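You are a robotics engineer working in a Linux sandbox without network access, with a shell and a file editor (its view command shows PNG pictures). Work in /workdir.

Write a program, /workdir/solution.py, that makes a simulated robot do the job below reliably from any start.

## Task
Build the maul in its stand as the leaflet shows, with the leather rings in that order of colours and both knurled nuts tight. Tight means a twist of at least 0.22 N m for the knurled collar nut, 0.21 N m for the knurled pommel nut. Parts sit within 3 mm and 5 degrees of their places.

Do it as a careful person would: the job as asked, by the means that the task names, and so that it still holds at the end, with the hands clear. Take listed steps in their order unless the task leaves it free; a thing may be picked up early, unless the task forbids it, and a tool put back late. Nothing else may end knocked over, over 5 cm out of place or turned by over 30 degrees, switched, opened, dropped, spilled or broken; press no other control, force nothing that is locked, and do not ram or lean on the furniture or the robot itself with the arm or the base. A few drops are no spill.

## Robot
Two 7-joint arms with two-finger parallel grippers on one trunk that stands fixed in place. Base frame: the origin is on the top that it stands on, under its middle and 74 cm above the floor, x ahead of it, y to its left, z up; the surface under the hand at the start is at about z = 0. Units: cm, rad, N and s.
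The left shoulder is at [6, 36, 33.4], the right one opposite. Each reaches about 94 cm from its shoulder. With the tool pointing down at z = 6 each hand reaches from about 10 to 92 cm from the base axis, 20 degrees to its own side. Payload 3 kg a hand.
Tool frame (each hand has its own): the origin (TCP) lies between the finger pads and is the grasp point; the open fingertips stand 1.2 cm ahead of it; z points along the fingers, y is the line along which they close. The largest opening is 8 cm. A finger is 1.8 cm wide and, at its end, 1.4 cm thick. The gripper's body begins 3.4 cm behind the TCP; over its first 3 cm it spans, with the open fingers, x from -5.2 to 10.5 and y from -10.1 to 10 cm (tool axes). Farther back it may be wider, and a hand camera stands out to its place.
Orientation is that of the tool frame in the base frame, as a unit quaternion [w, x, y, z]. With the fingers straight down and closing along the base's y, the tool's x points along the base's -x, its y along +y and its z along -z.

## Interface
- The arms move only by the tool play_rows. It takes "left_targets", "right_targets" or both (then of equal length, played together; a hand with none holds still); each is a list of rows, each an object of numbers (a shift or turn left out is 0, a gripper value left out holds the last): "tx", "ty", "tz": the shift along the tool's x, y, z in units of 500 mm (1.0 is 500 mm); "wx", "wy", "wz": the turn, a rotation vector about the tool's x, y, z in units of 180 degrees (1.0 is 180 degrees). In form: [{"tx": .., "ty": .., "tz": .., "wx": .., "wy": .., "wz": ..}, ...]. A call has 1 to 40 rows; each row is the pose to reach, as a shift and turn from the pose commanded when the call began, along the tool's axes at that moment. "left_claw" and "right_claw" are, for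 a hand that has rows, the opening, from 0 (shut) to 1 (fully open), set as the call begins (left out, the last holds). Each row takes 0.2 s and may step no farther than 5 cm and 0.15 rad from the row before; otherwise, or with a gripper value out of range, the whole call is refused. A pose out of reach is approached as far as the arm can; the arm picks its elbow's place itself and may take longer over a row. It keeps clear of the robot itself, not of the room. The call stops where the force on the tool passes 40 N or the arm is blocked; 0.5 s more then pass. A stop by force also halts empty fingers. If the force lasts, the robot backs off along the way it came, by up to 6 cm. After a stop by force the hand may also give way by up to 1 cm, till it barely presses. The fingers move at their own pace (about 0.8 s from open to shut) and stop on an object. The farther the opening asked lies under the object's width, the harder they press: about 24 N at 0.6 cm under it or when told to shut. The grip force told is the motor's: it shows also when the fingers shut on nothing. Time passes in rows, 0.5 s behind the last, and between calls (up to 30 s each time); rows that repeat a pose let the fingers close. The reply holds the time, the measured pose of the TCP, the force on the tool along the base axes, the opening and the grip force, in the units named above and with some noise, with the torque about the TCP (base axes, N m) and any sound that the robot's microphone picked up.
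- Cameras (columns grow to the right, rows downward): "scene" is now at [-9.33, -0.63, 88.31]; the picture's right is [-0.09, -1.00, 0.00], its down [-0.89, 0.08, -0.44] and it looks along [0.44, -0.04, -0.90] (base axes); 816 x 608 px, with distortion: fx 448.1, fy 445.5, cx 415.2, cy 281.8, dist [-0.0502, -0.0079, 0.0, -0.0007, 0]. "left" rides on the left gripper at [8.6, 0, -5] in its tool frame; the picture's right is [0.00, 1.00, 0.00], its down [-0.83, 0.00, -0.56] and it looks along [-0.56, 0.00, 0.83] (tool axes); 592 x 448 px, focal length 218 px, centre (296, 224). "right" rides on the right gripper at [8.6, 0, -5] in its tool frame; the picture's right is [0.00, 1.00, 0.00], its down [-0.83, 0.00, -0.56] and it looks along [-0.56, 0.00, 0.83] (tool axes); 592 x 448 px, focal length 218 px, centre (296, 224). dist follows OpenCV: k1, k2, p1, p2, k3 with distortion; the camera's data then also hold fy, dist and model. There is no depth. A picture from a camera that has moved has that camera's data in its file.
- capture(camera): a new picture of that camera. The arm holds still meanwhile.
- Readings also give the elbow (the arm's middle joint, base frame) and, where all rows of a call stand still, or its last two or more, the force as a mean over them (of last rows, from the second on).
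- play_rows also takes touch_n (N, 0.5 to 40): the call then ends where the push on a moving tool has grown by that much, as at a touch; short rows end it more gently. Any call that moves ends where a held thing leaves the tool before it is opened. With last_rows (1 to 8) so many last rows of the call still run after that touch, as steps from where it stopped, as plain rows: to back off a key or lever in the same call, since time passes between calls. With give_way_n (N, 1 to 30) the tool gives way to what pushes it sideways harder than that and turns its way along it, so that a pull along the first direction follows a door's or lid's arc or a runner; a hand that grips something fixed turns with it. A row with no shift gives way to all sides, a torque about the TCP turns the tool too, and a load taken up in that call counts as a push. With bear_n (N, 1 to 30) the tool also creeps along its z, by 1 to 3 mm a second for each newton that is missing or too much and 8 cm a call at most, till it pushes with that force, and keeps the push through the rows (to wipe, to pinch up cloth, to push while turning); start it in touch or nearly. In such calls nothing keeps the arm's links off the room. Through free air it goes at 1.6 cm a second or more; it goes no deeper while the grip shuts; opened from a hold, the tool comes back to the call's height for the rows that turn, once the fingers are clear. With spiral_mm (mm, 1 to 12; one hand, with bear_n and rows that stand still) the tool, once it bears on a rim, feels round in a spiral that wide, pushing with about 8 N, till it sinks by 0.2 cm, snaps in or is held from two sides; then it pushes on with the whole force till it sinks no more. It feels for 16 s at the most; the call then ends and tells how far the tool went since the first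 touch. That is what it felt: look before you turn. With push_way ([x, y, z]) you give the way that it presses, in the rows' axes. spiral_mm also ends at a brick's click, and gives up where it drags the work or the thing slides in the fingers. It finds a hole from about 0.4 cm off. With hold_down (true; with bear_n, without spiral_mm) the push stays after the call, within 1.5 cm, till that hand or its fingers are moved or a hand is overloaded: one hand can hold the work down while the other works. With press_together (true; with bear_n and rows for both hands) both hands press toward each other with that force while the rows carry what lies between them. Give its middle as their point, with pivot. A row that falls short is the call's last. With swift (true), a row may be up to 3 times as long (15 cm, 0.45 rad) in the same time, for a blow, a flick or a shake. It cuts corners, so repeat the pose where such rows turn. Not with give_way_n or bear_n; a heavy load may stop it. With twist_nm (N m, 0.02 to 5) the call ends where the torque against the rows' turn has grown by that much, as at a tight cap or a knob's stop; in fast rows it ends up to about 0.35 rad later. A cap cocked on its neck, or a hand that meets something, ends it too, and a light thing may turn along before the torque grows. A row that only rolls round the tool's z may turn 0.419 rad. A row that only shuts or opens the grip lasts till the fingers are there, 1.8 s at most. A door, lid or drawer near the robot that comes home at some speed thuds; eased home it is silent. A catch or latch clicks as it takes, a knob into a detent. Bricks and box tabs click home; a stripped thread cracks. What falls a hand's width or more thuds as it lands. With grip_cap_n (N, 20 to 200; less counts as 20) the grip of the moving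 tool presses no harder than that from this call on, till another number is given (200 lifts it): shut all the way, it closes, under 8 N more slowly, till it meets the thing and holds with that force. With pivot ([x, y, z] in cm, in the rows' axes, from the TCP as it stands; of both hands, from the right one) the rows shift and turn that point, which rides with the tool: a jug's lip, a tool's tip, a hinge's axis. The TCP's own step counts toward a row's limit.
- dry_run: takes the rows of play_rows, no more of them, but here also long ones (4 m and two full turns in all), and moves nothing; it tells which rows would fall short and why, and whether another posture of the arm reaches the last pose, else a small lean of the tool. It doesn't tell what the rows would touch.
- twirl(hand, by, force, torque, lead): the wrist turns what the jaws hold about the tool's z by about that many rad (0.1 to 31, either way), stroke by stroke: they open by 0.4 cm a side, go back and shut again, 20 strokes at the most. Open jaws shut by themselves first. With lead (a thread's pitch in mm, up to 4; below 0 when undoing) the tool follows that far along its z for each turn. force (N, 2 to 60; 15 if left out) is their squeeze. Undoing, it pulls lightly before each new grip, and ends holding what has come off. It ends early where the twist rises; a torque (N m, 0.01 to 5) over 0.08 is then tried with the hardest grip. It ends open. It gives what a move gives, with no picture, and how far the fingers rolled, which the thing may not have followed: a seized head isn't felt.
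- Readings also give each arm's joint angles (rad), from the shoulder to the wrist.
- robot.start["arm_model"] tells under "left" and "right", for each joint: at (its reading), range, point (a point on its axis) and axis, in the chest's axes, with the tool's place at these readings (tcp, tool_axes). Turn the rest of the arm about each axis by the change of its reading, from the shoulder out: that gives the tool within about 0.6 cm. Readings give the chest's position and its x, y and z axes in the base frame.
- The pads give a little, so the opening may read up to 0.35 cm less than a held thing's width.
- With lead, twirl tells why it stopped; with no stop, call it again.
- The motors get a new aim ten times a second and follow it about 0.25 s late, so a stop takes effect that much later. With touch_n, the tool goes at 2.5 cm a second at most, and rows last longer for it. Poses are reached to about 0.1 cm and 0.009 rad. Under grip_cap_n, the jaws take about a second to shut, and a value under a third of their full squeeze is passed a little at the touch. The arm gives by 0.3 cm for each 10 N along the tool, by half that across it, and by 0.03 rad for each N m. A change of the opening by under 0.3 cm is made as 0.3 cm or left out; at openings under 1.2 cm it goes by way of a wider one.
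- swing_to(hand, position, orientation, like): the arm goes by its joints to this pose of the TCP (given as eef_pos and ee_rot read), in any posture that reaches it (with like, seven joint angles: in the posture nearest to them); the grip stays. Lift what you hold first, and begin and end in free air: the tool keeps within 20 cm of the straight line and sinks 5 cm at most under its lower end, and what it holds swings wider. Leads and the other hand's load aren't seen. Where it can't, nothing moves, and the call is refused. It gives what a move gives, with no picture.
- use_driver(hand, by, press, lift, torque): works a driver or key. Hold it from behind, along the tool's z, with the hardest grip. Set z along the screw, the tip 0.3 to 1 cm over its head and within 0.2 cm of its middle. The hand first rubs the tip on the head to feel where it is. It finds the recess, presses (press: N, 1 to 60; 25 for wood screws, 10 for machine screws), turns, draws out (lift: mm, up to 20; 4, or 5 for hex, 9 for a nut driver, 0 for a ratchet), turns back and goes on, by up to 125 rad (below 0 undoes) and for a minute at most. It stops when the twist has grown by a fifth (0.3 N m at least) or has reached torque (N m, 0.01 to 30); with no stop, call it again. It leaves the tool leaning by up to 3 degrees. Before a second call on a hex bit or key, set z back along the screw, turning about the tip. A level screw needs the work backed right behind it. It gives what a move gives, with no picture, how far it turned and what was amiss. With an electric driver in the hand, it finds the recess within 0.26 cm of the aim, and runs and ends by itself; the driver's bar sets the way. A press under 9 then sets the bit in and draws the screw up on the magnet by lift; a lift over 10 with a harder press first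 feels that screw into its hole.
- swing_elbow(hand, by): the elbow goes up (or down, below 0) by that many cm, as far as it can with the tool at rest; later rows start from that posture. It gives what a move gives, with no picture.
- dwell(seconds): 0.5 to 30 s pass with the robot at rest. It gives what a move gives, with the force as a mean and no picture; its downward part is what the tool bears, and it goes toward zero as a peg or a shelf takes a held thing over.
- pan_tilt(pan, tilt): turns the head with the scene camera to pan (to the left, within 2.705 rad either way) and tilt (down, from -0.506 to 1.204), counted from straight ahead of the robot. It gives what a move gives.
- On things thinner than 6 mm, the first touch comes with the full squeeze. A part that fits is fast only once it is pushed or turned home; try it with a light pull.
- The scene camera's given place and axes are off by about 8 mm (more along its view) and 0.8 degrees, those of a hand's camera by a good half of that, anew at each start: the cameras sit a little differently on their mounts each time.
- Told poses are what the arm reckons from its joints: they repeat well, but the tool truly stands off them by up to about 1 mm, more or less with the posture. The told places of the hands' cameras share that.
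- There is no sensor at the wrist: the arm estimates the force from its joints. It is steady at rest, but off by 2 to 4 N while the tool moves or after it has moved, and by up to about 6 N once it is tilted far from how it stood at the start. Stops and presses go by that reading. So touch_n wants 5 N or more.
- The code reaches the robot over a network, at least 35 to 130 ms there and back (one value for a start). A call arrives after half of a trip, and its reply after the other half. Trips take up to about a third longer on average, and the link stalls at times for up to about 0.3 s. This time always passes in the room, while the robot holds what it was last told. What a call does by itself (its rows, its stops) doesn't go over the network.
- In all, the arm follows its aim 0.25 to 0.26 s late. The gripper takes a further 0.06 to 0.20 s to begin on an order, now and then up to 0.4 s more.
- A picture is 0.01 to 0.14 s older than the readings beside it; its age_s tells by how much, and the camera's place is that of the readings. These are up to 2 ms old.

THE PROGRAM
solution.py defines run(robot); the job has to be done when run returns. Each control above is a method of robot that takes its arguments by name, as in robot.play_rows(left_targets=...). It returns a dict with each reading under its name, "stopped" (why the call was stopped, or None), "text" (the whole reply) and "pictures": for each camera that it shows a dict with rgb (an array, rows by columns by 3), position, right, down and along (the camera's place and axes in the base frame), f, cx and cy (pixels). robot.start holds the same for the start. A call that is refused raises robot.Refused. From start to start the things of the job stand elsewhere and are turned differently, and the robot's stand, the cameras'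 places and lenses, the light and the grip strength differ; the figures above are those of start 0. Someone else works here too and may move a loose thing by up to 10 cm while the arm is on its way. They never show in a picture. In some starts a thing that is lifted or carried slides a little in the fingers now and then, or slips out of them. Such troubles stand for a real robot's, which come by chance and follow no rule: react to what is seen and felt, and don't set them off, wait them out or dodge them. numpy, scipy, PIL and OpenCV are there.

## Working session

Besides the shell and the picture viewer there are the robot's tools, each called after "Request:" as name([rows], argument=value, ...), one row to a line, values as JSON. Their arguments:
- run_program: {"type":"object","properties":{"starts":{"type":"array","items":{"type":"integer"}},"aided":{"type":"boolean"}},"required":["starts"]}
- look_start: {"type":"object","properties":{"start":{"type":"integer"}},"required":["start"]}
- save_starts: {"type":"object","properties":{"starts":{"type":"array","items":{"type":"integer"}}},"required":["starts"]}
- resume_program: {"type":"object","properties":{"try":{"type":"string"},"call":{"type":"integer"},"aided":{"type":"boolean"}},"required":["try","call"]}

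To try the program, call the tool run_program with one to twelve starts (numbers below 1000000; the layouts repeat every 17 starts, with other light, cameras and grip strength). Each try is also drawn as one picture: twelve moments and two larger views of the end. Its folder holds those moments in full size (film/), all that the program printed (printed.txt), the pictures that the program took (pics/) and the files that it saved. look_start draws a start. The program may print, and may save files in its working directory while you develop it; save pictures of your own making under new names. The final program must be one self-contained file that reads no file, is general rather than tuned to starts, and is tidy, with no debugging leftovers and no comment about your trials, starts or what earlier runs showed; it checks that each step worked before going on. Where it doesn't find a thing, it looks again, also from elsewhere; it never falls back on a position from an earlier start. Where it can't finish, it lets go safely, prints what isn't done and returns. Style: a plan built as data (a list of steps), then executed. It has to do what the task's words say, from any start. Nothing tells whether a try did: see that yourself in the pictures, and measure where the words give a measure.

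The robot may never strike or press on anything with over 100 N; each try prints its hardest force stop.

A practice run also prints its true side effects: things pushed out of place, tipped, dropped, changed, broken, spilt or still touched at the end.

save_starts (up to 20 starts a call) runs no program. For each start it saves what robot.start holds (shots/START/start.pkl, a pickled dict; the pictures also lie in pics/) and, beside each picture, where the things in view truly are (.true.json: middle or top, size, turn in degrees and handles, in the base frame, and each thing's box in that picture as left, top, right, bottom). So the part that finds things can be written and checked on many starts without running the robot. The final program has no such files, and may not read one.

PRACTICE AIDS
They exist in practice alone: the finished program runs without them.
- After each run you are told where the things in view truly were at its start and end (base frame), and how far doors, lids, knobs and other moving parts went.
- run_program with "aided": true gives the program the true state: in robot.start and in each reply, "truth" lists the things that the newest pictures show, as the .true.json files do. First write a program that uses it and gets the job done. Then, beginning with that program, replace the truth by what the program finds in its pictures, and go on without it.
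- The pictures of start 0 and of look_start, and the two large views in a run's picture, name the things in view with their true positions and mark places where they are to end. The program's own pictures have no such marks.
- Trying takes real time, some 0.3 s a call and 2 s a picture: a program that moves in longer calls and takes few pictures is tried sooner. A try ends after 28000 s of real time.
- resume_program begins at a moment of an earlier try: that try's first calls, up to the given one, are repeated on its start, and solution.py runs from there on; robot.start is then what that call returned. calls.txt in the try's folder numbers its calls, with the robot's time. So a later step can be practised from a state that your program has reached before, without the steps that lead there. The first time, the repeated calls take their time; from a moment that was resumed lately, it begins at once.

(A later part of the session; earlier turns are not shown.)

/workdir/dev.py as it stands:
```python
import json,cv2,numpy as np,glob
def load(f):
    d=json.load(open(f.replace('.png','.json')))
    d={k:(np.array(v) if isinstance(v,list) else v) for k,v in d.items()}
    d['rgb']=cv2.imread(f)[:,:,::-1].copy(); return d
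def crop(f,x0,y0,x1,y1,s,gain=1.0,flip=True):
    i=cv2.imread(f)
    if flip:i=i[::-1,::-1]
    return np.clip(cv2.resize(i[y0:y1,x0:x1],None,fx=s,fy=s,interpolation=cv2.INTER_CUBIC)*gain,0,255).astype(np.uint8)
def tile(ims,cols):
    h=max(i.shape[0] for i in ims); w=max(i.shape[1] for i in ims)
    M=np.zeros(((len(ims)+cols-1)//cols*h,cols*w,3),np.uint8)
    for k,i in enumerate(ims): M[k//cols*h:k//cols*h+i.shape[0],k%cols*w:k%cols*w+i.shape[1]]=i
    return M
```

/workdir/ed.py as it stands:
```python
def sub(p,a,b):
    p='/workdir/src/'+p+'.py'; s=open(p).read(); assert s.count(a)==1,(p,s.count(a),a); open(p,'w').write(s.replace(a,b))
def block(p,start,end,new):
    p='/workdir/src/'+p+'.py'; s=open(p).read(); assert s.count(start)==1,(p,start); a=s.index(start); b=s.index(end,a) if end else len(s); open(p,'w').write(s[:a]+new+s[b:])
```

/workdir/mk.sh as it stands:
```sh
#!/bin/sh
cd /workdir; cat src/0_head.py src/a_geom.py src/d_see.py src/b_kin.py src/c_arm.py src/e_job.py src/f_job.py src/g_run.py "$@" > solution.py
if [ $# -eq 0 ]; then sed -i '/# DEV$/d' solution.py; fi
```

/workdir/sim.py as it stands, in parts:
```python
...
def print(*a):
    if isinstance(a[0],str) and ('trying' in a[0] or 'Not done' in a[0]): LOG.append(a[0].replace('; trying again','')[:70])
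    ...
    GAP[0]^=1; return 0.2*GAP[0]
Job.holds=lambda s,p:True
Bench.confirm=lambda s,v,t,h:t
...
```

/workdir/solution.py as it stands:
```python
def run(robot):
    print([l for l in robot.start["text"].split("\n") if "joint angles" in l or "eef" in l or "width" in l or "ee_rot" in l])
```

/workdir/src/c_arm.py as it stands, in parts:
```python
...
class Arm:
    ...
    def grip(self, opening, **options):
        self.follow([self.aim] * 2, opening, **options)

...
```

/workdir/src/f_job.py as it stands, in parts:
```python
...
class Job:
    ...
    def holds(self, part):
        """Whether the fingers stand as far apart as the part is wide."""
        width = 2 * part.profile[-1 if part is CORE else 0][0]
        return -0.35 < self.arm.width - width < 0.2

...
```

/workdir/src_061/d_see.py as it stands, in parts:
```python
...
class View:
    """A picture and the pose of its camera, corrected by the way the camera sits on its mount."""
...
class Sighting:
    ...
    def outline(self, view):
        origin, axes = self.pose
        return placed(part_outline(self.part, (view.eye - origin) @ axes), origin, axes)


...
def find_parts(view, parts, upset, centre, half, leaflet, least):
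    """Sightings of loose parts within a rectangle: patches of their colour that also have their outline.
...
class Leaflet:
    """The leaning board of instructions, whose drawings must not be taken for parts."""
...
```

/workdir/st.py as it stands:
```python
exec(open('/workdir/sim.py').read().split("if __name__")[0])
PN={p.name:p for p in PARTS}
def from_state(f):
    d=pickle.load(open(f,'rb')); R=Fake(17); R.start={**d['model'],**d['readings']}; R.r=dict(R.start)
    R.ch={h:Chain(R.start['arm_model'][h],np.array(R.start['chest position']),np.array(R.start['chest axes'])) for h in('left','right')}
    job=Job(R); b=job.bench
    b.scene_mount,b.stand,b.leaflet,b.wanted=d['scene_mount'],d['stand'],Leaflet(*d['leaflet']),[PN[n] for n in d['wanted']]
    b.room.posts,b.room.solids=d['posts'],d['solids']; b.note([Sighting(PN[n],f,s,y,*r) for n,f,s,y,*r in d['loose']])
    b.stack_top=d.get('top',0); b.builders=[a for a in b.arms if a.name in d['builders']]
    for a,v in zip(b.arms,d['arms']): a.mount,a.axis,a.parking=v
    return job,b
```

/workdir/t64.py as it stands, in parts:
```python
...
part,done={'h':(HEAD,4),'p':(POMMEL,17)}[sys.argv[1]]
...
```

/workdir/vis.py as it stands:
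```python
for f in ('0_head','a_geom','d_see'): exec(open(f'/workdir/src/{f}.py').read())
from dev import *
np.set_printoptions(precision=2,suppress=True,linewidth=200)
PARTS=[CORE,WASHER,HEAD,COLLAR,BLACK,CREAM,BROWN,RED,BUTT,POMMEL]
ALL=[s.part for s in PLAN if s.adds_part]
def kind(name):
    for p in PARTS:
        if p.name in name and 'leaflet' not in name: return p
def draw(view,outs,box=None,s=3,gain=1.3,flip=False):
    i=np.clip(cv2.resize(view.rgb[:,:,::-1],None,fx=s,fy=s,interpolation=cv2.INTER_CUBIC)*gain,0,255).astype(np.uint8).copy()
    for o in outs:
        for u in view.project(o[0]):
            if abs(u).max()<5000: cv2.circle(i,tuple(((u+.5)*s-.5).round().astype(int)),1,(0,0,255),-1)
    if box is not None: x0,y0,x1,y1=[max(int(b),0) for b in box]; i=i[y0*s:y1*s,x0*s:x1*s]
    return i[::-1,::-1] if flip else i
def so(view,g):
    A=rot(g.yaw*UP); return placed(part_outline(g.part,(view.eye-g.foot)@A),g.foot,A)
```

```bash
cd /workdir && python3 - <<'E'
import json,numpy as np,glob
for f in sorted(glob.glob('/workdir/runs/061_start307/pics/*_[lr]*.json'))[22:]:
    j=json.load(open(f)); r=np.array(j['right']); a=np.array(j['along']); d=np.array(j['down'])
    z=0.83*a-0.56*d; x=-0.56*a-0.83*d; p=np.array(j['position'])-8.6*x+5*z
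    if p[2]<25: print(f.split('/')[-1][:5],np.round(p,1),'yaw',round(np.degrees(np.arctan2(r[1],r[0])-np.pi/2)%360),'tilt',round(np.degrees(np.arccos(-z[2]/np.linalg.norm(z)))),end=' | ')
E
cat t53.py | head -30 | cut -c1-200; cat rp.py | cut -c1-200
```

```text
126_r [42.9 25.7 14.9] yaw 195 tilt 0 | 130_r [42.8 25.5  5.9] yaw 195 tilt 0 | 135_r [42.8 25.5  1.5] yaw 195 tilt 0 | 151_r [14.  20.9 18.8] yaw 90 tilt 0 | 154_r [14.  20.8  9.8] yaw 90 tilt 0 | 160_r [14.  20.8  5.4] yaw 90 tilt 0 | 176_r [25.1 26.1 10.7] yaw 117 tilt 0 | 179_r [25.  26.1  7.2] yaw 117 tilt 0 | 238_r [25.  26.  10.7] yaw 123 tilt 0 | 241_r [25.  25.8  7.2] yaw 121 tilt 0 | 367_r [25.1 25.9 10.8] yaw 126 tilt 0 | 370_r [25.1 25.6  7.3] yaw 125 tilt 0 | 448_r [25.3 25.5 10.7] yaw 130 tilt 0 | 451_r [25.2 25.4  7.2] yaw 130 tilt 0 | from rp import *
import time
def show(R,k,part,p,half=13):
    v=R.view(k); t=time.process_time(); L=Leaflet(*R.state['leaflet']); out=[]
    for ups in ([],[part]):
        r=[x for x in find_parts(v,[part],ups,np.array(p,float),half,L,0.3) if gap(x.foot,p)<4]
        out+=[(x.foot[:2].round(2).tolist(),round(float(x.score),2),round(float(np.degrees(x.yaw))),round(x.fall,1)) for x in r[:1]]
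    print(k,R.pic[k][-9:-4],round(np.linalg.norm(v.eye-p)),out,f'{time.process_time()-t:.1f}s')
    return [zoom(v,[x.outline(v)],x.foot+UP,int(np.clip(900/np.linalg.norm(v.eye-p)*v.picture['f']/218,20,80)),3) for x in r[:1]]
if __name__=='__main__':
    ims=[]
    R=Run('049_start106')
    for k in (196,203,205,212,215,217,219,222,224):
        if R.view(k).shows(np.array([27.4,33.9,2.6])): ims+=show(R,k,HEAD,(27.4,33.9,0))
    R=Run('049_start117')
    for k in (671,679,682,690,706,709,726,734,737):
        if R.view(k).shows(np.array([27.2,5.8,1.4])): ims+=show(R,k,POMMEL,(27.2,5.8,0))
    cv2.imwrite('v/a.png',tile([cv2.resize(np.ascontiguousarray(i),(200,200)) for i in ims],6))
"""replay helper: pictures of a run by call number, with calibrated mounts"""
from vis import *
import pickle,os,re
class Run:
    def __init__(s,name):
        s.d=f'/workdir/runs/{name}/'
        st=sorted(glob.glob(s.d+'state_*.pkl'),key=lambda f:int(re.findall(r'state_(\d+)',f)[0]))
        s.state=pickle.load(open(st[0],'rb'))
        caps=[int(l.split()[0]) for l in open(s.d+'calls.txt') if 'capture' in l]
        pics=sorted((f for f in glob.glob(s.d+'pics/*.png') if not os.path.basename(f).startswith('000')),key=lambda f:int(os.path.basename(f).split('_')[0]))
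        s.pic=dict(zip(caps[-len(pics):],pics)); s.log=open(s.d+'log.txt').read().split('\n')
    def view(s,n):
        f=s.pic[n]; k=0 if 'left' in f else 1
        v=View(load(f),s.state['scene_mount'] if 'scene' in f else s.state['arms'][k][0]); v.axis=s.state['arms'][k][1]; v.hand='LR'[k]
        eye,A=v.given; C=unit(np.array([[0,1,0],[-0.829,0,-0.559],[-0.559,0,0.829]])).T
        v.tool=A@C.T; v.tcp=eye-v.tool@[8.6,0,-5]
        return v
    def lines(s,key):
        for l in s.log:
            m=re.match(r'#(\d+) '+key+r' ?(.*)',l)
            if m: yield int(m[1]),m[2]
def truth(l):
    m=re.search(r'TRUE \[(.*?)\] yaw (\S+) tilt (\S+) z \[(.*?)\]',l)
    return (np.array(eval(m[1])),float(m[2]),float(m[3]),eval(m[4])) if m else None
def kindof(l): return next(p for p in PARTS if l.startswith(p.name))
def zoom(v,outs,centre,half=40,s=6,gain=1.3):
    c=v.project(centre); return draw(v,outs,(c[0]-half,c[1]-half,c[0]+half,c[1]+half),s,gain,True)
```

```bash
cd /workdir && cat > t68.py <<'E'
from vis import *
D='/workdir/runs/061_start307/pics/'
L=Leaflet(np.array([50.,4,0]),0.0)
ims=[]
for n in ('176_right','179_right','238_right','241_right','370_right','451_right'):
    v=View(load(D+n+'.png'))
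    r=[x for x in find_parts(v,[HEAD],[HEAD],np.array([26,25.,0]),6,L,0.3)]
    print(n,[(x.foot[:2].round(2).tolist(),round(float(x.score),2),round(float(np.degrees(x.yaw))),round(x.fall,1)) for x in r[:2]])
    ims.append(draw(v,[r[0].outline(v)] if r else [],(146,90,446,390),1,1.2,True))
cv2.imwrite('v/a.png',tile([cv2.resize(np.ascontiguousarray(i),(360,360)) for i in ims],3))
E
OMP_NUM_THREADS=1 python3 t68.py 2>&1 | cut -c1-200 | tail
```

```text
176_right [([25.37, 24.55], 0.73, 100, 1.6)]
179_right [([25.4, 24.57], 0.54, 100, 1.6)]
238_right [([25.59, 24.35], 0.71, 104, 1.6)]
241_right [([25.61, 24.42], 0.52, 104, 1.6)]
370_right []
451_right []
```

View /workdir/v/a.png

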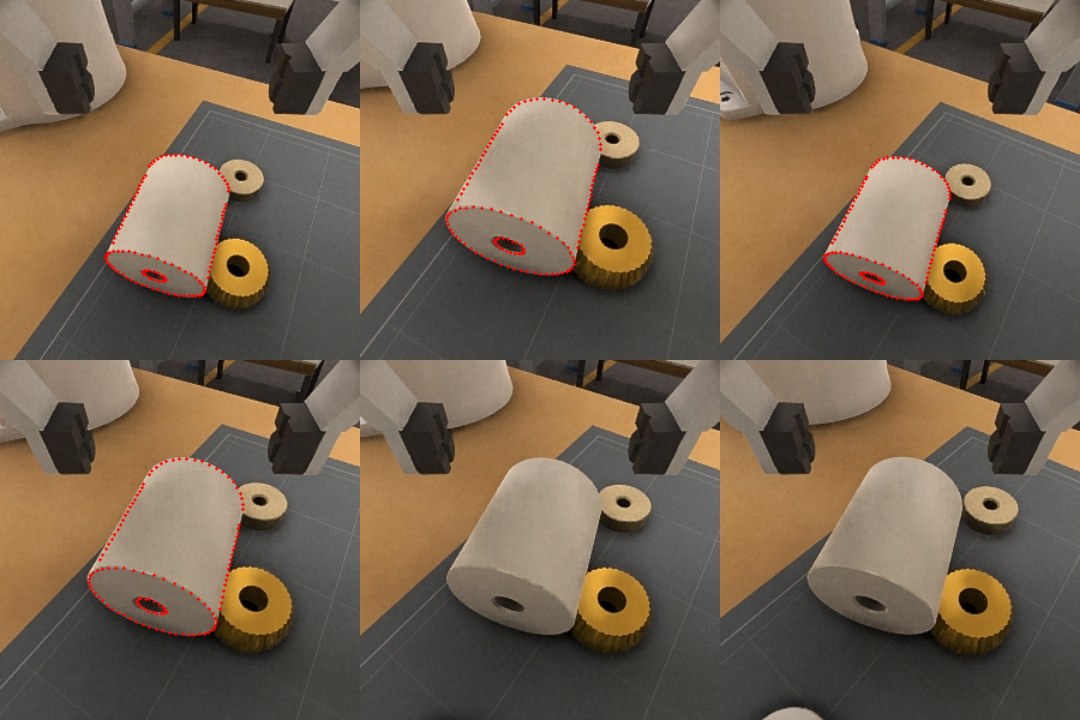

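```bash
cd /workdir
python3 - <<'E'
from ed import sub, block
sub('e_job','''    """A straight approach to a part; a tilted hand takes it with the fingertips, a toppled part inset from its top."""
''','''    """A straight approach to a part; a toppled one is taken inset from its top.

    A tilted hand takes it with the fingertips. So is a lying head taken, over whatever it has rolled against."""
''')
sub('e_job','height = max(point[2], 1.2','height = max(point[2] + 0.75 * (part is HEAD and thing.lies), 1.2')
block('f_job','    def holds(self','    def check_hold','''    def holds(self, part, excess=np.inf):
        """Whether the fingers stand as far apart as the part is wide, and by no more than the excess farther."""
        width = 2 * part.profile[-1 if part is CORE else 0][0]
        return -0.35 < self.arm.width - width < excess

''')
sub('f_job','''        if not self.holds(part):
            arm.grip(part.opening)''','''        if not self.holds(part, 1.0 if thing.lies else 0.2):
            arm.grip(part.opening)''')
sub('f_job','gripped = self.holds(part)','gripped = self.holds(part, 0.2)')
E
sed -i 's/Job.holds=lambda s,p:True/Job.holds=lambda s,p,*a:True/' sim.py; cat t64.py | cut -c1-220; OMP_NUM_THREADS=1 timeout 500 python3 t64.py h 2>&1 | tail -4 | cut -c1-400
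```

```text
from st import *
from builtins import print as _p
import sys,re,glob
part,done={'h':(HEAD,4),'p':(POMMEL,17)}[sys.argv[1]]
rng=np.random.default_rng(1); res=[]
for d in sorted(glob.glob('runs/057_start*')):
    m=re.search(r'#(\d+) STATE done %d\n'%done,open(d+'/log.txt').read())
    if not m: continue
    for k in range(4):
        job,b=from_state(f'{d}/state_{m[1]}.pkl'); old=max((t for t in b.loose if t.part is part),key=lambda t:t.score); b.forget(old)
        while True:
            th=Sighting(part,old.foot+rng.uniform(2,14)*heading(rng.uniform(0,7)),1,rng.uniform(0,6.28),np.pi/2)
            if b.room.gaps(th.foot[None,None]+UP,np.zeros(1))[0]>th.size[0]*.8: break
        b.note(b.loose+[th])
        try:
            arm,path=_app0(b,th) if '_app0' in globals() else b.approach(th); res.append(round(float(np.arccos(-path[0][1][2,2])),1))
        except Retry: res.append(None); _p('  none',d[-3:],(th.foot-b.stand)[:2].round(),round(np.degrees(th.yaw)),'gap',b.room.gaps(th.foot[None,None]+UP,np.zeros(1),[th])[0].round(1))
import collections; _p(part.name,collections.Counter(res))
  none 213 [-7. 36.] 114 gap 14.7
  none 214 [-24.  35.] 92 gap 23.5
  none 217 [-18.  37.] 106 gap 29.1
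nylon head Counter({0.4: 21, 0.8: 8, 0.3: 7, 0.0: 5, 0.5: 4, None: 3})
```

```bash
cd /workdir; cp -r src src_075; sh mk.sh devrun.py; python3 -m pyflakes solution.py 2>&1 | head -5; awk 'length>120' src/*.py | head -3
```

```text
python3.13: No module named pyflakes
```

Request:
run_program(starts=[307,315,321,212,408,410,411,418,419,420,422,424])

```text
start 307: the program ran to its end; ended at 1192 s after 652 calls; force stops 0; side effects: none; picture: runs/075_start307/film.png
truly, at the start (base frame, cm): maul core middle [59.9, 31.3, 10.2], turned -16.0 degrees; wide brass washer middle [42.9, 25.7, 0.4], turned 9.0 degrees; nylon head middle [14.1, 20.8, 3.0], turned 160.0 degrees; black leather ring middle [26.9, 2.3, 0.5], turned 98.0 degrees; cream leather ring middle [27.4, 31.3, 0.5], turned -12.0 degrees; brown leather ring middle [31.0, -24.6, 0.5], turned 38.0 degrees; brown leather ring middle [26.9, -13.1, 0.5], turned 7.0 degrees; red leather ring middle [9.8, -21.8, 0.5], turned 72.0 degrees; brown leather ring middle [44.0, 0.7, 0.5], turned -72.0 degrees; brown leather ring middle [36.7, -7.0, 0.5], turned 100.0 degrees; cream leather ring middle [16.4, 7.3, 0.5], turned 80.0 degrees; black leather ring middle [41.2, -23.3, 0.5], turned 101.0 degrees; butt plate middle [28.1, 15.9, 0.4], turned 44.0 degrees; knurled collar nut middle [29.4, 24.6, 0.8], turned 118.0 degrees; knurled pommel nut middle [34.8, 16.3, 1.1], turned -174.0 degrees; maul leaflet middle [61.0, -0.6, 13.3], turned -92.0 degrees
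truly, at the end (base frame, cm): maul core middle [36.0, 4.5, 11.4], turned -89.0 degrees; nylon head middle [36.0, 4.5, 6.0], turned -75.0 degrees; black leather ring middle [36.0, 4.5, 19.1], turned 144.0 degrees; cream leather ring middle [36.0, 4.6, 18.1], turned -27.0 degrees; brown leather ring middle [36.0, 4.6, 17.1], turned 25.0 degrees; brown leather ring middle [36.0, 4.6, 16.1], turned -7.0 degrees; red leather ring middle [36.0, 4.6, 15.1], turned -12.0 degrees; brown leather ring middle [36.0, 4.5, 13.1], turned 7.0 degrees; brown leather ring middle [36.0, 4.5, 14.1], turned 113.0 degrees; cream leather ring middle [36.0, 4.5, 12.1], turned 84.0 degrees; black leather ring middle [36.0, 4.5, 11.1], turned -3.0 degrees; butt plate middle [36.0, 4.5, 20.0], turned 10.0 degrees; knurled collar nut middle [36.0, 4.5, 9.8], turned 79.0 degrees; knurled pommel nut middle [36.0, 4.5, 21.4], turned -159.0 degrees
#651 The maul is built.
cpu 45 calls 652

start 315: the program ran to its end; ended at 1244 s after 665 calls; force stops 0; side effects: none; picture: runs/075_start315/film.png
truly, at the start (base frame, cm): maul core middle [34.9, 22.8, 10.2], turned 114.0 degrees; wide brass washer middle [17.7, 24.8, 0.4], turned -93.0 degrees; nylon head middle [22.5, 38.4, 3.0], turned -94.0 degrees; black leather ring middle [30.2, 15.8, 0.5], turned 97.0 degrees; cream leather ring middle [13.5, -13.6, 0.5], turned 42.0 degrees; brown leather ring middle [20.3, -15.7, 0.5], turned -29.0 degrees; brown leather ring middle [26.3, -23.5, 0.5], turned 67.0 degrees; red leather ring middle [14.2, 8.8, 0.5], turned 50.0 degrees; brown leather ring middle [-1.1, -16.6, 0.5], turned 7.0 degrees; brown leather ring middle [36.0, -12.6, 0.5], turned 82.0 degrees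; cream leather ring middle [17.2, 0.8, 0.5], turned 111.0 degrees; black leather ring middle [28.6, -6.8, 0.5], turned -80.0 degrees; butt plate middle [39.5, 32.3, 0.4], turned 141.0 degrees; knurled collar nut middle [26.3, 25.2, 0.8], turned -86.0 degrees; knurled pommel nut middle [24.3, 20.0, 1.1], turned 78.0 degrees; maul leaflet middle [50.4, 4.5, 13.3], turned -90.0 degrees
truly, at the end (base frame, cm): wide brass washer middle [26.0, 4.5, 2.6], turned -81.0 degrees; nylon head middle [26.0, 4.4, 6.0], turned -74.0 degrees; black leather ring middle [26.0, 4.5, 19.1], turned 144.0 degrees; cream leather ring middle [26.0, 4.5, 12.1], turned 120.0 degrees; brown leather ring middle [26.0, 4.5, 17.1], turned -42.0 degrees; brown leather ring middle [26.0, 4.5, 13.1], turned 68.0 degrees; red leather ring middle [26.0, 4.5, 15.1], turned 54.0 degrees; brown leather ring middle [26.0, 4.5, 16.1], turned -109.0 degrees; brown leather ring middle [26.0, 4.5, 14.1], turned -6.0 degrees; cream leather ring middle [26.0, 4.5, 18.1], turned 140.0 degrees; black leather ring middle [26.0, 4.5, 11.1], turned -54.0 degrees; butt plate middle [26.0, 4.5, 19.9], turned 158.0 degrees; knurled collar nut middle [26.0, 4.5, 9.8], turned -43.0 degrees; knurled pommel nut middle [26.0, 4.5, 21.4], turned 84.0 degrees
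#505 the brown leather ring is not where it was seen; trying again
#558 the way to the black leather ring is not clear; trying again
#663 The maul is built.
cpu 56 calls 664

start 321: the program ran to its end; ended at 1476 s after 883 calls; force stops 0; side effects: none; picture: runs/075_start321/film.png
truly, at the start (base frame, cm): maul core middle [51.3, 42.7, 10.2], turned 137.0 degrees; wide brass washer middle [33.6, 29.6, 0.4], turned 159.0 degrees; nylon head middle [41.0, 39.5, 3.0], turned -56.0 degrees; black leather ring middle [48.2, -28.4, 0.5], turned -9.0 degrees; cream leather ring middle [28.1, 13.2, 0.5], turned 6.0 degrees; brown leather ring middle [39.3, -1.1, 0.5], turned -1.0 degrees; brown leather ring middle [17.8, 5.7, 0.5], turned -98.0 degrees; red leather ring middle [31.1, -9.4, 0.5], turned -123.0 degrees; brown leather ring middle [45.3, 9.1, 0.5], turned -109.0 degrees; brown leather ring middle [42.0, -8.4, 0.5], turned -74.0 degrees; cream leather ring middle [39.2, -16.2, 0.5], turned 3.0 degrees; black leather ring middle [32.9, -18.4, 0.5], turned 121.0 degrees; butt plate middle [33.4, 19.4, 0.4], turned 163.0 degrees; knurled collar nut middle [21.5, 22.0, 0.8], turned -149.0 degrees; knurled pommel nut middle [23.9, 38.6, 1.1], turned -78.0 degrees; maul leaflet middle [60.7, 10.4, 13.3], turned -89.0 degrees
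truly, at the end (base frame, cm): nylon head middle [36.1, 9.5, 6.0], turned -77.0 degrees; cream leather ring middle [36.0, 9.5, 18.1], turned 6.0 degrees; brown leather ring middle [36.0, 9.5, 17.1], turned -2.0 degrees; brown leather ring middle [36.0, 9.5, 13.1], turned -136.0 degrees; red leather ring middle [36.0, 9.5, 15.1], turned -67.0 degrees; brown leather ring middle [36.0, 9.5, 14.1], turned -111.0 degrees; brown leather ring middle [36.0, 9.5, 16.1], turned -118.0 degrees; cream leather ring middle [36.0, 9.5, 12.1], turned 4.0 degrees; black leather ring middle [36.0, 9.5, 11.1], turned -163.0 degrees; butt plate middle [36.0, 9.5, 20.0], turned 163.0 degrees; knurled collar nut middle [36.0, 9.5, 9.8], turned -159.0 degrees; knurled pommel nut middle [23.9, 38.6, 1.1], turned -78.0 degrees
#110 the brass washer has slipped out of the fingers; trying again
#618 the pommel nut is not where it was seen; trying again
#657 no pommel nut is to be seen; trying again
#674 the pommel nut is not where it was seen; trying again
#686 the pommel nut is not where it was seen; trying again
#701 the pommel nut is not where it was seen; trying again
#740 no pommel nut is to be seen; trying again
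#758 the pommel nut is not where it was seen; trying again
#797 no pommel nut is to be seen; trying again
#814 the pommel nut is not where it was seen; trying again
#825 the pommel nut is not where it was seen; trying again
#840 the pommel nut is not where it was seen; trying again
#878 no pommel nut is to be seen; trying again
#882 Not done: thread (pommel nut), tighten from above (pommel nut)
cpu 87 calls 883

start 212: the program ran to its end; ended at 1122 s after 601 calls; force stops 0; side effects: none; picture: runs/075_start212/film.png
truly, at the start (base frame, cm): maul core middle [45.2, 13.8, 10.2], turned 28.0 degrees; wide brass washer middle [19.1, 2.8, 0.4], turned 34.0 degrees; nylon head middle [35.4, 44.3, 3.0], turned 147.0 degrees; black leather ring middle [43.5, 3.7, 0.5], turned -161.0 degrees; cream leather ring middle [27.0, 11.3, 0.5], turned -168.0 degrees; brown leather ring middle [32.6, -15.4, 0.5], turned -39.0 degrees; brown leather ring middle [30.2, 4.5, 0.5], turned 15.0 degrees; red leather ring middle [30.8, -27.0, 0.5], turned 12.0 degrees; brown leather ring middle [28.8, -8.6, 0.5], turned 136.0 degrees; brown leather ring middle [53.9, -25.1, 0.5], turned 58.0 degrees; cream leather ring middle [41.7, -16.4, 0.5], turned -81.0 degrees; black leather ring middle [40.5, -6.9, 0.5], turned -122.0 degrees; butt plate middle [19.6, 23.4, 0.4], turned 149.0 degrees; knurled collar nut middle [42.9, 21.7, 0.8], turned 12.0 degrees; knurled pommel nut middle [16.0, 12.2, 1.1], turned -154.0 degrees; maul leaflet middle [60.4, 9.8, 13.3], turned -89.0 degrees
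truly, at the end (base frame, cm): maul core middle [36.0, 9.5, 11.4], turned -88.0 degrees; nylon head middle [36.1, 9.5, 6.0], turned 166.0 degrees; black leather ring middle [36.0, 9.5, 19.1], turned -69.0 degrees; cream leather ring middle [36.0, 9.5, 18.1], turned -104.0 degrees; brown leather ring middle [36.0, 9.5, 14.1], turned -51.0 degrees; brown leather ring middle [36.0, 9.5, 17.1], turned 107.0 degrees; red leather ring middle [36.0, 9.5, 15.1], turned 46.0 degrees; brown leather ring middle [36.0, 9.5, 16.1], turned -176.0 degrees; brown leather ring middle [36.0, 9.5, 13.1], turned 108.0 degrees; cream leather ring middle [36.0, 9.5, 12.1], turned -60.0 degrees; black leather ring middle [36.0, 9.5, 11.1], turned -86.0 degrees; butt plate middle [36.0, 9.5, 20.0], turned 121.0 degrees; knurled collar nut middle [36.0, 9.5, 9.8], turned -6.0 degrees; knurled pommel nut middle [36.0, 9.5, 21.5], turned -167.0 degrees
#600 The maul is built.
cpu 41 calls 601

start 408: the program ran to its end; ended at 1382 s after 752 calls; force stops 0; side effects: none; picture: runs/075_start408/film.png
truly, at the start (base frame, cm): maul core middle [30.3, 16.9, 10.2], turned 70.0 degrees; wide brass washer middle [44.1, -8.5, 0.4], turned 63.0 degrees; nylon head middle [38.2, 22.6, 3.0], turned -61.0 degrees; black leather ring middle [14.9, -12.7, 0.5], turned 159.0 degrees; cream leather ring middle [24.5, 0.3, 0.5], turned 126.0 degrees; brown leather ring middle [26.0, 10.8, 0.5], turned 7.0 degrees; brown leather ring middle [19.4, -28.4, 0.5], turned 69.0 degrees; red leather ring middle [23.0, -15.9, 0.5], turned 45.0 degrees; brown leather ring middle [44.2, -22.0, 0.5], turned 121.0 degrees; brown leather ring middle [52.0, -22.7, 0.5], turned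 121.0 degrees; cream leather ring middle [31.1, -23.6, 0.5], turned -59.0 degrees; black leather ring middle [42.9, -33.8, 0.5], turned -157.0 degrees; butt plate middle [17.6, 13.6, 0.4], turned 105.0 degrees; knurled collar nut middle [35.1, -7.6, 0.8], turned 37.0 degrees; knurled pommel nut middle [43.4, 10.4, 1.1], turned 75.0 degrees; maul leaflet middle [60.4, 4.5, 13.3], turned -90.0 degrees
truly, at the end (base frame, cm): nylon head middle [35.9, 4.5, 6.0], turned -47.0 degrees; black leather ring middle [36.0, 4.5, 11.1], turned -156.0 degrees; cream leather ring middle [36.0, 4.6, 12.1], turned 139.0 degrees; brown leather ring middle [36.0, 4.5, 17.1], turned 98.0 degrees; brown leather ring middle [36.0, 4.5, 14.1], turned -34.0 degrees; red leather ring middle [36.0, 4.5, 15.1], turned 60.0 degrees; brown leather ring middle [36.0, 4.5, 16.1], turned 136.0 degrees; brown leather ring middle [36.0, 4.5, 13.1], turned 3.0 degrees; cream leather ring middle [36.0, 4.5, 18.1], turned -123.0 degrees; black leather ring middle [36.0, 4.5, 19.1], turned -171.0 degrees; butt plate middle [36.0, 4.5, 20.0], turned 90.0 degrees; knurled collar nut middle [36.0, 4.5, 9.8], turned -28.0 degrees; knurled pommel nut middle [36.0, 4.5, 21.5], turned 120.0 degrees
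#89 the pommel nut has slipped out of the fingers; trying again
#458 the cream leather ring is not where it was seen; trying again
#751 The maul is built.
cpu 55 calls 752

start 410: the program ran to its end; ended at 1265 s after 691 calls; force stops 0; side effects: none; picture: runs/075_start410/film.png
truly, at the start (base frame, cm): maul core middle [26.7, 39.9, 10.2], turned -15.0 degrees; wide brass washer middle [25.5, -0.1, 0.4], turned -118.0 degrees; nylon head middle [30.5, 21.6, 3.0], turned -114.0 degrees; black leather ring middle [40.4, 25.9, 0.5], turned 13.0 degrees; cream leather ring middle [29.1, -17.4, 0.5], turned -88.0 degrees; brown leather ring middle [12.0, -13.7, 0.5], turned 45.0 degrees; brown leather ring middle [17.6, -3.2, 0.5], turned -153.0 degrees; red leather ring middle [40.4, 0.4, 0.5], turned 32.0 degrees; brown leather ring middle [43.1, -15.3, 0.5], turned 157.0 degrees; brown leather ring middle [39.5, 13.1, 0.5], turned -128.0 degrees; cream leather ring middle [22.4, 7.1, 0.5], turned 166.0 degrees; black leather ring middle [29.1, -29.6, 0.5], turned 63.0 degrees; butt plate middle [34.1, 42.2, 0.4], turned -151.0 degrees; knurled collar nut middle [16.3, 23.3, 0.8], turned 23.0 degrees; knurled pommel nut middle [20.7, 16.3, 1.1], turned 161.0 degrees; maul leaflet middle [54.5, 11.5, 13.3], turned -89.0 degrees
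truly, at the end (base frame, cm): maul core middle [31.0, 9.5, 11.4], turned 30.0 degrees; nylon head middle [31.0, 9.5, 6.0], turned -61.0 degrees; black leather ring middle [31.0, 9.5, 11.1], turned 106.0 degrees; cream leather ring middle [31.0, 9.5, 12.1], turned -162.0 degrees; brown leather ring middle [30.9, 9.5, 13.1], turned 92.0 degrees; brown leather ring middle [31.0, 9.5, 16.1], turned -107.0 degrees; red leather ring middle [31.0, 9.5, 15.1], turned 125.0 degrees; brown leather ring middle [31.0, 9.5, 14.1], turned 162.0 degrees; brown leather ring middle [31.0, 9.5, 17.1], turned 160.0 degrees; cream leather ring middle [31.0, 9.5, 18.1], turned -88.0 degrees; black leather ring middle [31.0, 9.5, 19.1], turned 124.0 degrees; butt plate middle [31.0, 9.5, 20.0], turned 106.0 degrees; knurled collar nut middle [31.0, 9.5, 9.8], turned 16.0 degrees; knurled pommel nut middle [31.0, 9.5, 21.5], turned -120.0 degrees
#130 the brass washer is not where it was seen; trying again
#135 the brass washer is not where it was seen; trying again
#690 The maul is built.
cpu 52 calls 691

start 411: the program ran to its end; ended at 1175 s after 651 calls; force stops 0; side effects: none; picture: runs/075_start411/film.png
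truly, at the start (base frame, cm): maul core middle [48.1, 28.1, 10.2], turned -66.0 degrees; wide brass washer middle [43.1, 8.9, 0.4], turned -110.0 degrees; nylon head middle [16.0, 22.0, 3.0], turned -4.0 degrees; black leather ring middle [43.3, -4.5, 0.5], turned 80.0 degrees; cream leather ring middle [27.8, -10.2, 0.5], turned -105.0 degrees; brown leather ring middle [43.2, -21.6, 0.5], turned 3.0 degrees; brown leather ring middle [31.1, -33.7, 0.5], turned 71.0 degrees; red leather ring middle [12.2, -8.8, 0.5], turned 14.0 degrees; brown leather ring middle [24.9, -3.8, 0.5], turned 69.0 degrees; brown leather ring middle [15.6, 4.4, 0.5], turned -171.0 degrees; cream leather ring middle [28.1, 5.1, 0.5], turned 71.0 degrees; black leather ring middle [42.3, 2.7, 0.5], turned 180.0 degrees; butt plate middle [19.2, 10.7, 0.4], turned -65.0 degrees; knurled collar nut middle [32.9, 16.0, 0.8], turned 140.0 degrees; knurled pommel nut middle [37.3, 22.5, 1.1], turned 149.0 degrees; maul leaflet middle [59.4, -2.8, 13.3], turned -93.0 degrees
truly, at the end (base frame, cm): maul core middle [36.0, 4.5, 11.4], turned -150.0 degrees; nylon head middle [36.1, 4.4, 6.0], turned 44.0 degrees; black leather ring middle [36.0, 4.5, 11.1], turned -176.0 degrees; cream leather ring middle [36.0, 4.5, 18.1], turned -117.0 degrees; brown leather ring middle [36.0, 4.5, 17.1], turned -72.0 degrees; brown leather ring middle [36.0, 4.5, 14.1], turned -160.0 degrees; red leather ring middle [36.0, 4.5, 15.1], turned 32.0 degrees; brown leather ring middle [36.0, 4.5, 16.1], turned 85.0 degrees; brown leather ring middle [36.0, 4.5, 13.1], turned -167.0 degrees; cream leather ring middle [36.0, 4.5, 12.1], turned 58.0 degrees; black leather ring middle [36.0, 4.5, 19.1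], turned -179.0 degrees; butt plate middle [36.0, 4.5, 19.9], turned -77.0 degrees; knurled collar nut middle [36.0, 4.5, 9.8], turned 133.0 degrees; knurled pommel nut middle [36.0, 4.5, 21.4], turned 125.0 degrees
#180 the collar nut is not where it was seen; trying again
#650 The maul is built.
cpu 46 calls 651

start 418: the program ran to its end; ended at 1334 s after 716 calls; force stops 0; side effects: none; picture: runs/075_start418/film.png
truly, at the start (base frame, cm): maul core middle [43.9, 28.8, 10.2], turned 56.0 degrees; wide brass washer middle [34.9, -13.8, 0.4], turned -29.0 degrees; nylon head middle [13.8, 25.7, 3.0], turned -164.0 degrees; black leather ring middle [11.7, -7.1, 0.5], turned 30.0 degrees; cream leather ring middle [34.2, 12.7, 0.5], turned -151.0 degrees; brown leather ring middle [22.9, -1.0, 0.5], turned -46.0 degrees; brown leather ring middle [45.2, 2.1, 0.5], turned -146.0 degrees; red leather ring middle [46.8, -32.2, 0.5], turned 86.0 degrees; brown leather ring middle [38.8, -20.7, 0.5], turned -13.0 degrees; brown leather ring middle [25.5, -30.2, 0.5], turned -27.0 degrees; cream leather ring middle [32.8, -34.9, 0.5], turned -156.0 degrees; black leather ring middle [38.2, -6.3, 0.5], turned 139.0 degrees; butt plate middle [19.2, 15.3, 0.4], turned -31.0 degrees; knurled collar nut middle [33.9, 18.9, 0.8], turned -15.0 degrees; knurled pommel nut middle [27.1, 8.4, 1.1], turned -103.0 degrees; letter m type middle [43.0, -49.5, 1.3], turned -90.0 degrees
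truly, at the end (base frame, cm): maul core middle [36.0, 4.5, 11.4], turned 90.0 degrees; nylon head middle [36.0, 4.4, 6.0], turned -166.0 degrees; black leather ring middle [36.0, 4.5, 19.1], turned 14.0 degrees; cream leather ring middle [36.0, 4.5, 12.1], turned -135.0 degrees; brown leather ring middle [36.0, 4.5, 17.1], turned 28.0 degrees; brown leather ring middle [36.0, 4.5, 16.1], turned -86.0 degrees; red leather ring middle [36.0, 4.5, 15.1], turned 74.0 degrees; brown leather ring middle [36.0, 4.5, 14.1], turned -39.0 degrees; brown leather ring middle [36.0, 4.5, 13.1], turned 16.0 degrees; cream leather ring middle [36.0, 4.5, 18.1], turned -141.0 degrees; black leather ring middle [36.0, 4.5, 11.1], turned 141.0 degrees; butt plate middle [36.0, 4.5, 19.9], turned -45.0 degrees; knurled collar nut middle [36.0, 4.5, 9.8], turned -2.0 degrees; knurled pommel nut middle [36.0, 4.5, 21.4], turned -52.0 degrees
#715 The maul is built.
cpu 56 calls 716

start 419: the program ran to its end; ended at 1360 s after 718 calls; force stops 0; side effects: none; picture: runs/075_start419/film.png
truly, at the start (base frame, cm): maul core middle [30.7, 21.3, 10.2], turned -36.0 degrees; wide brass washer middle [44.7, 37.9, 0.4], turned 90.0 degrees; nylon head middle [45.1, 24.7, 3.0], turned 16.0 degrees; black leather ring middle [27.4, -8.9, 0.5], turned -93.0 degrees; cream leather ring middle [17.7, 27.6, 0.5], turned -14.0 degrees; brown leather ring middle [36.8, -15.9, 0.5], turned 160.0 degrees; brown leather ring middle [13.2, -5.0, 0.5], turned -31.0 degrees; red leather ring middle [24.6, 9.8, 0.5], turned 42.0 degrees; brown leather ring middle [36.7, 18.9, 0.5], turned -90.0 degrees; brown leather ring middle [15.6, -19.8, 0.5], turned 10.0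 degrees; cream leather ring middle [33.1, -3.1, 0.5], turned -14.0 degrees; black leather ring middle [43.7, -7.9, 0.5], turned -6.0 degrees; butt plate middle [38.0, 36.9, 0.4], turned -33.0 degrees; knurled collar nut middle [44.3, 13.6, 0.8], turned 31.0 degrees; knurled pommel nut middle [21.2, -4.0, 1.1], turned -138.0 degrees; maul leaflet middle [60.5, 16.2, 13.3], turned -90.0 degrees
truly, at the end (base frame, cm): nylon head middle [36.0, 9.6, 6.0], turned 119.0 degrees; black leather ring middle [36.0, 9.5, 19.1], turned -47.0 degrees; cream leather ring middle [36.0, 9.5, 12.1], turned -87.0 degrees; brown leather ring middle [36.0, 9.5, 17.1], turned -139.0 degrees; brown leather ring middle [36.0, 9.5, 16.1], turned 15.0 degrees; red leather ring middle [36.0, 9.5, 15.1], turned 134.0 degrees; brown leather ring middle [36.0, 9.5, 14.1], turned 16.0 degrees; brown leather ring middle [36.0, 9.5, 13.1], turned 14.0 degrees; cream leather ring middle [36.0, 9.5, 18.1], turned 16.0 degrees; black leather ring middle [36.0, 9.5, 11.1], turned 9.0 degrees; butt plate middle [36.0, 9.5, 20.0], turned -121.0 degrees; knurled collar nut middle [36.0, 9.5, 9.8], turned 95.0 degrees; knurled pommel nut middle [36.0, 9.5, 21.5], turned -124.0 degrees
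#717 The maul is built.
cpu 56 calls 718

start 420: the program ran to its end; ended at 1179 s after 642 calls; force stops 0; side effects: none; picture: runs/075_start420/film.png
truly, at the start (base frame, cm): maul core middle [34.5, 27.0, 10.2], turned -167.0 degrees; wide brass washer middle [27.3, 11.7, 0.4], turned -77.0 degrees; nylon head middle [39.2, 45.7, 3.0], turned -146.0 degrees; black leather ring middle [22.3, 24.4, 0.5], turned -170.0 degrees; cream leather ring middle [17.6, 7.7, 0.5], turned -69.0 degrees; brown leather ring middle [44.8, 13.7, 0.5], turned -34.0 degrees; brown leather ring middle [42.1, -22.7, 0.5], turned 68.0 degrees; red leather ring middle [35.6, -18.3, 0.5], turned 147.0 degrees; brown leather ring middle [44.0, 25.5, 0.5], turned -79.0 degrees; brown leather ring middle [34.8, 3.3, 0.5], turned -111.0 degrees; cream leather ring middle [22.9, -10.9, 0.5], turned 32.0 degrees; black leather ring middle [38.6, -6.4, 0.5], turned 171.0 degrees; butt plate middle [28.5, 4.0, 0.4], turned 137.0 degrees; knurled collar nut middle [28.3, 19.1, 0.8], turned 168.0 degrees; maul leaflet middle [58.8, 18.1, 13.3], turned -90.0 degrees; blank spacer middle [35.0, -33.5, 1.1], turned -90.0 degrees
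truly, at the end (base frame, cm): maul core middle [36.0, 14.5, 11.4], turned -148.0 degrees; nylon head middle [36.0, 14.4, 6.0], turned 1.0 degrees; black leather ring middle [36.0, 14.5, 19.1], turned 179.0 degrees; cream leather ring middle [36.0, 14.5, 18.1], turned -65.0 degrees; brown leather ring middle [36.0, 14.5, 17.1], turned 29.0 degrees; brown leather ring middle [36.0, 14.5, 13.1], turned 135.0 degrees; red leather ring middle [36.0, 14.5, 15.1], turned 167.0 degrees; brown leather ring middle [36.0, 14.5, 16.1], turned -164.0 degrees; brown leather ring middle [36.0, 14.5, 14.1], turned -135.0 degrees; cream leather ring middle [36.0, 14.5, 12.1], turned 95.0 degrees; black leather ring middle [36.0, 14.5, 11.1], turned -128.0 degrees; butt plate middle [36.0, 14.5, 19.9], turned 140.0 degrees; knurled collar nut middle [36.0, 14.5, 9.8], turned -105.0 degrees; knurled pommel nut middle [36.0, 14.5, 21.4], turned 33.0 degrees
#640 The maul is built.
cpu 43 calls 641

start 422: the program ran to its end; ended at 1274 s after 719 calls; force stops 0; side effects: none; picture: runs/075_start422/film.png
truly, at the start (base frame, cm): maul core middle [23.8, 37.4, 10.2], turned 92.0 degrees; wide brass washer middle [40.2, -9.0, 0.4], turned -29.0 degrees; nylon head middle [25.2, 24.7, 3.0], turned -99.0 degrees; black leather ring middle [50.6, -19.0, 0.5], turned 123.0 degrees; cream leather ring middle [13.0, 15.6, 0.5], turned 136.0 degrees; brown leather ring middle [27.2, -12.5, 0.5], turned 123.0 degrees; brown leather ring middle [20.3, -4.1, 0.5], turned 14.0 degrees; red leather ring middle [9.3, 2.2, 0.5], turned -147.0 degrees; brown leather ring middle [20.6, 12.8, 0.5], turned -115.0 degrees; brown leather ring middle [35.6, -2.2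, 0.5], turned -164.0 degrees; cream leather ring middle [35.1, -19.0, 0.5], turned 80.0 degrees; black leather ring middle [16.2, -14.2, 0.5], turned 106.0 degrees; butt plate middle [35.8, 37.5, 0.4], turned -129.0 degrees; knurled collar nut middle [36.9, 29.5, 0.8], turned 134.0 degrees; knurled pommel nut middle [37.7, 3.3, 1.1], turned -87.0 degrees; maul leaflet middle [55.5, 7.0, 13.3], turned -88.0 degrees
truly, at the end (base frame, cm): maul core middle [31.0, 9.5, 11.4], turned 31.0 degrees; nylon head middle [31.0, 9.4, 6.0], turned -14.0 degrees; black leather ring middle [31.0, 9.5, 11.1], turned 18.0 degrees; cream leather ring middle [31.0, 9.5, 18.1], turned 123.0 degrees; brown leather ring middle [31.0, 9.5, 14.1], turned 136.0 degrees; brown leather ring middle [31.0, 9.5, 16.1], turned 63.0 degrees; red leather ring middle [31.0, 9.5, 15.1], turned -173.0 degrees; brown leather ring middle [31.0, 9.5, 17.1], turned -22.0 degrees; brown leather ring middle [31.0, 9.5, 13.1], turned -132.0 degrees; cream leather ring middle [31.0, 9.5, 12.1], turned 49.0 degrees; black leather ring middle [31.0, 9.5, 19.1], turned 93.0 degrees; butt plate middle [31.0, 9.5, 20.0], turned -68.0 degrees; knurled collar nut middle [31.0, 9.5, 9.8], turned 88.0 degrees; knurled pommel nut middle [31.0, 9.5, 21.4], turned -18.0 degrees
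#718 The maul is built.
cpu 61 calls 719

start 424: the program ran to its end; ended at 1422 s after 811 calls; force stops 0; side effects: none; picture: runs/075_start424/film.png
truly, at the start (base frame, cm): maul core middle [25.0, 52.8, 10.2], turned -45.0 degrees; wide brass washer middle [35.3, 70.4, 0.4], turned 66.0 degrees; black leather ring middle [39.5, 23.3, 0.5], turned 54.0 degrees; cream leather ring middle [37.9, 6.4, 0.5], turned 169.0 degrees; brown leather ring middle [27.3, 39.5, 0.5], turned -50.0 degrees; brown leather ring middle [41.9, 17.0, 0.5], turned -24.0 degrees; red leather ring middle [18.8, 48.1, 0.5], turned 73.0 degrees; brown leather ring middle [41.7, 50.8, 0.5], turned -127.0 degrees; brown leather ring middle [30.5, 28.3, 0.5], turned -105.0 degrees; cream leather ring middle [57.6, 14.8, 0.5], turned -126.0 degrees; black leather ring middle [13.6, 19.4, 0.5], turned 3.0 degrees; butt plate middle [38.5, 60.5, 0.4], turned 2.0 degrees; knurled collar nut middle [39.4, 32.7, 0.8], turned -146.0 degrees; knurled pommel nut middle [42.8, 70.7, 1.1], turned 150.0 degrees; maul leaflet middle [56.9, 45.5, 13.3], turned -85.0 degrees; letter m type middle [43.0, -9.5, 1.3], turned -90.0 degrees
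truly, at the end (base frame, cm): nylon head middle [36.0, 44.5, 6.0], turned -74.0 degrees; black leather ring middle [36.0, 44.5, 11.1], turned -58.0 degrees; cream leather ring middle [36.0, 44.5, 18.1], turned 158.0 degrees; brown leather ring middle [36.0, 44.5, 16.1], turned -104.0 degrees; brown leather ring middle [36.0, 44.5, 14.1], turned -31.0 degrees; red leather ring middle [36.0, 44.5, 15.1], turned 93.0 degrees; brown leather ring middle [36.0, 44.5, 13.1], turned -105.0 degrees; brown leather ring middle [36.0, 44.5, 17.1], turned 109.0 degrees; cream leather ring middle [36.0, 44.5, 12.1], turned -14.0 degrees; black leather ring middle [36.0, 44.5, 19.1], turned -65.0 degrees; butt plate middle [36.0, 44.5, 20.0], turned -145.0 degrees; knurled collar nut middle [36.0, 44.5, 9.8], turned -130.0 degrees; knurled pommel nut middle [36.0, 44.5, 21.4], turned 29.0 degrees; name stamp leaflet middle [60.4, -29.5, 13.3], turned -90.0 degrees
#122 the core has slipped out of the fingers; trying again
#675 the right hand was held up on its way; trying again
#744 the pommel nut has slid in the fingers; trying again
#810 The maul is built.
cpu 90 calls 811
```

```bash
cd /workdir
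echo thuds/stops; for d in runs/075_start*; do echo -n "${d#*start}:$(grep -c thud $d/log.txt) "; done; echo; grep -h "thud" runs/075_start*/log.txt | cut -c1-150 | head -5; grep -l "not felt" runs/075_start*/log.txt
echo; awk -F'[# ]' '$2>=605 && $2<=705' runs/075_start321/log.txt | grep -v STATE | cut -c1-170 | head -24
```

```text
thuds/stops
212:0 307:0 315:0 321:0 408:0 410:0 411:0 418:0 419:0 420:0 422:0 424:1 
#675 1078.0 play_ r [39.07, 28.29, 3.95] F [2.3, -2.8, 1.7] w 0.0 heard: thud stopped in row 4 (right hand): the held thing left the tool; the command

#605 find_held butt plate foot [36.19  9.45 24.2 ] intool [0.05 0.05 1.34] lean [ 2.6 -0. ] yaw 0.2 
#605 find_axis [0.   0.05 0.  ]
#610 sits_at butt plate 19.6 True 
#615 find_parts []
#615 sharpen pommel nut [24.03 38.51  0.  ] -0.0 0.65 fall 0.0 
#618 find_parts []
#627 find_parts []
#633 find_parts []
#635 find_parts []
#643 find_parts []
#646 find_parts []
#648 find_parts []
#650 find_parts []
#653 find_parts []
#655 find_parts []
#657 find_parts []
#663 find_parts [('pomme', [23.9, 38.5], 0.7, 0.0, 0.0)]
#671 find_parts [('pomme', [24.0, 38.5], 0.63, 0.0, 0.0)]
#671 sharpen pommel nut [24.04 38.49  0.  ] -0.0 0.63 fall 0.0 
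#674 find_parts [('pomme', [24.9, 37.9], 0.48, 3.79, 1.6)]
#686 find_parts [('pomme', [24.0, 38.7], 0.76, 0.0, 0.0)]
#698 find_parts [('pomme', [24.0, 38.5], 0.64, 0.0, 0.0)]
#698 sharpen pommel nut [24.04 38.5   0.  ] -0.0 0.64 fall 0.0 
#701 find_parts []
```

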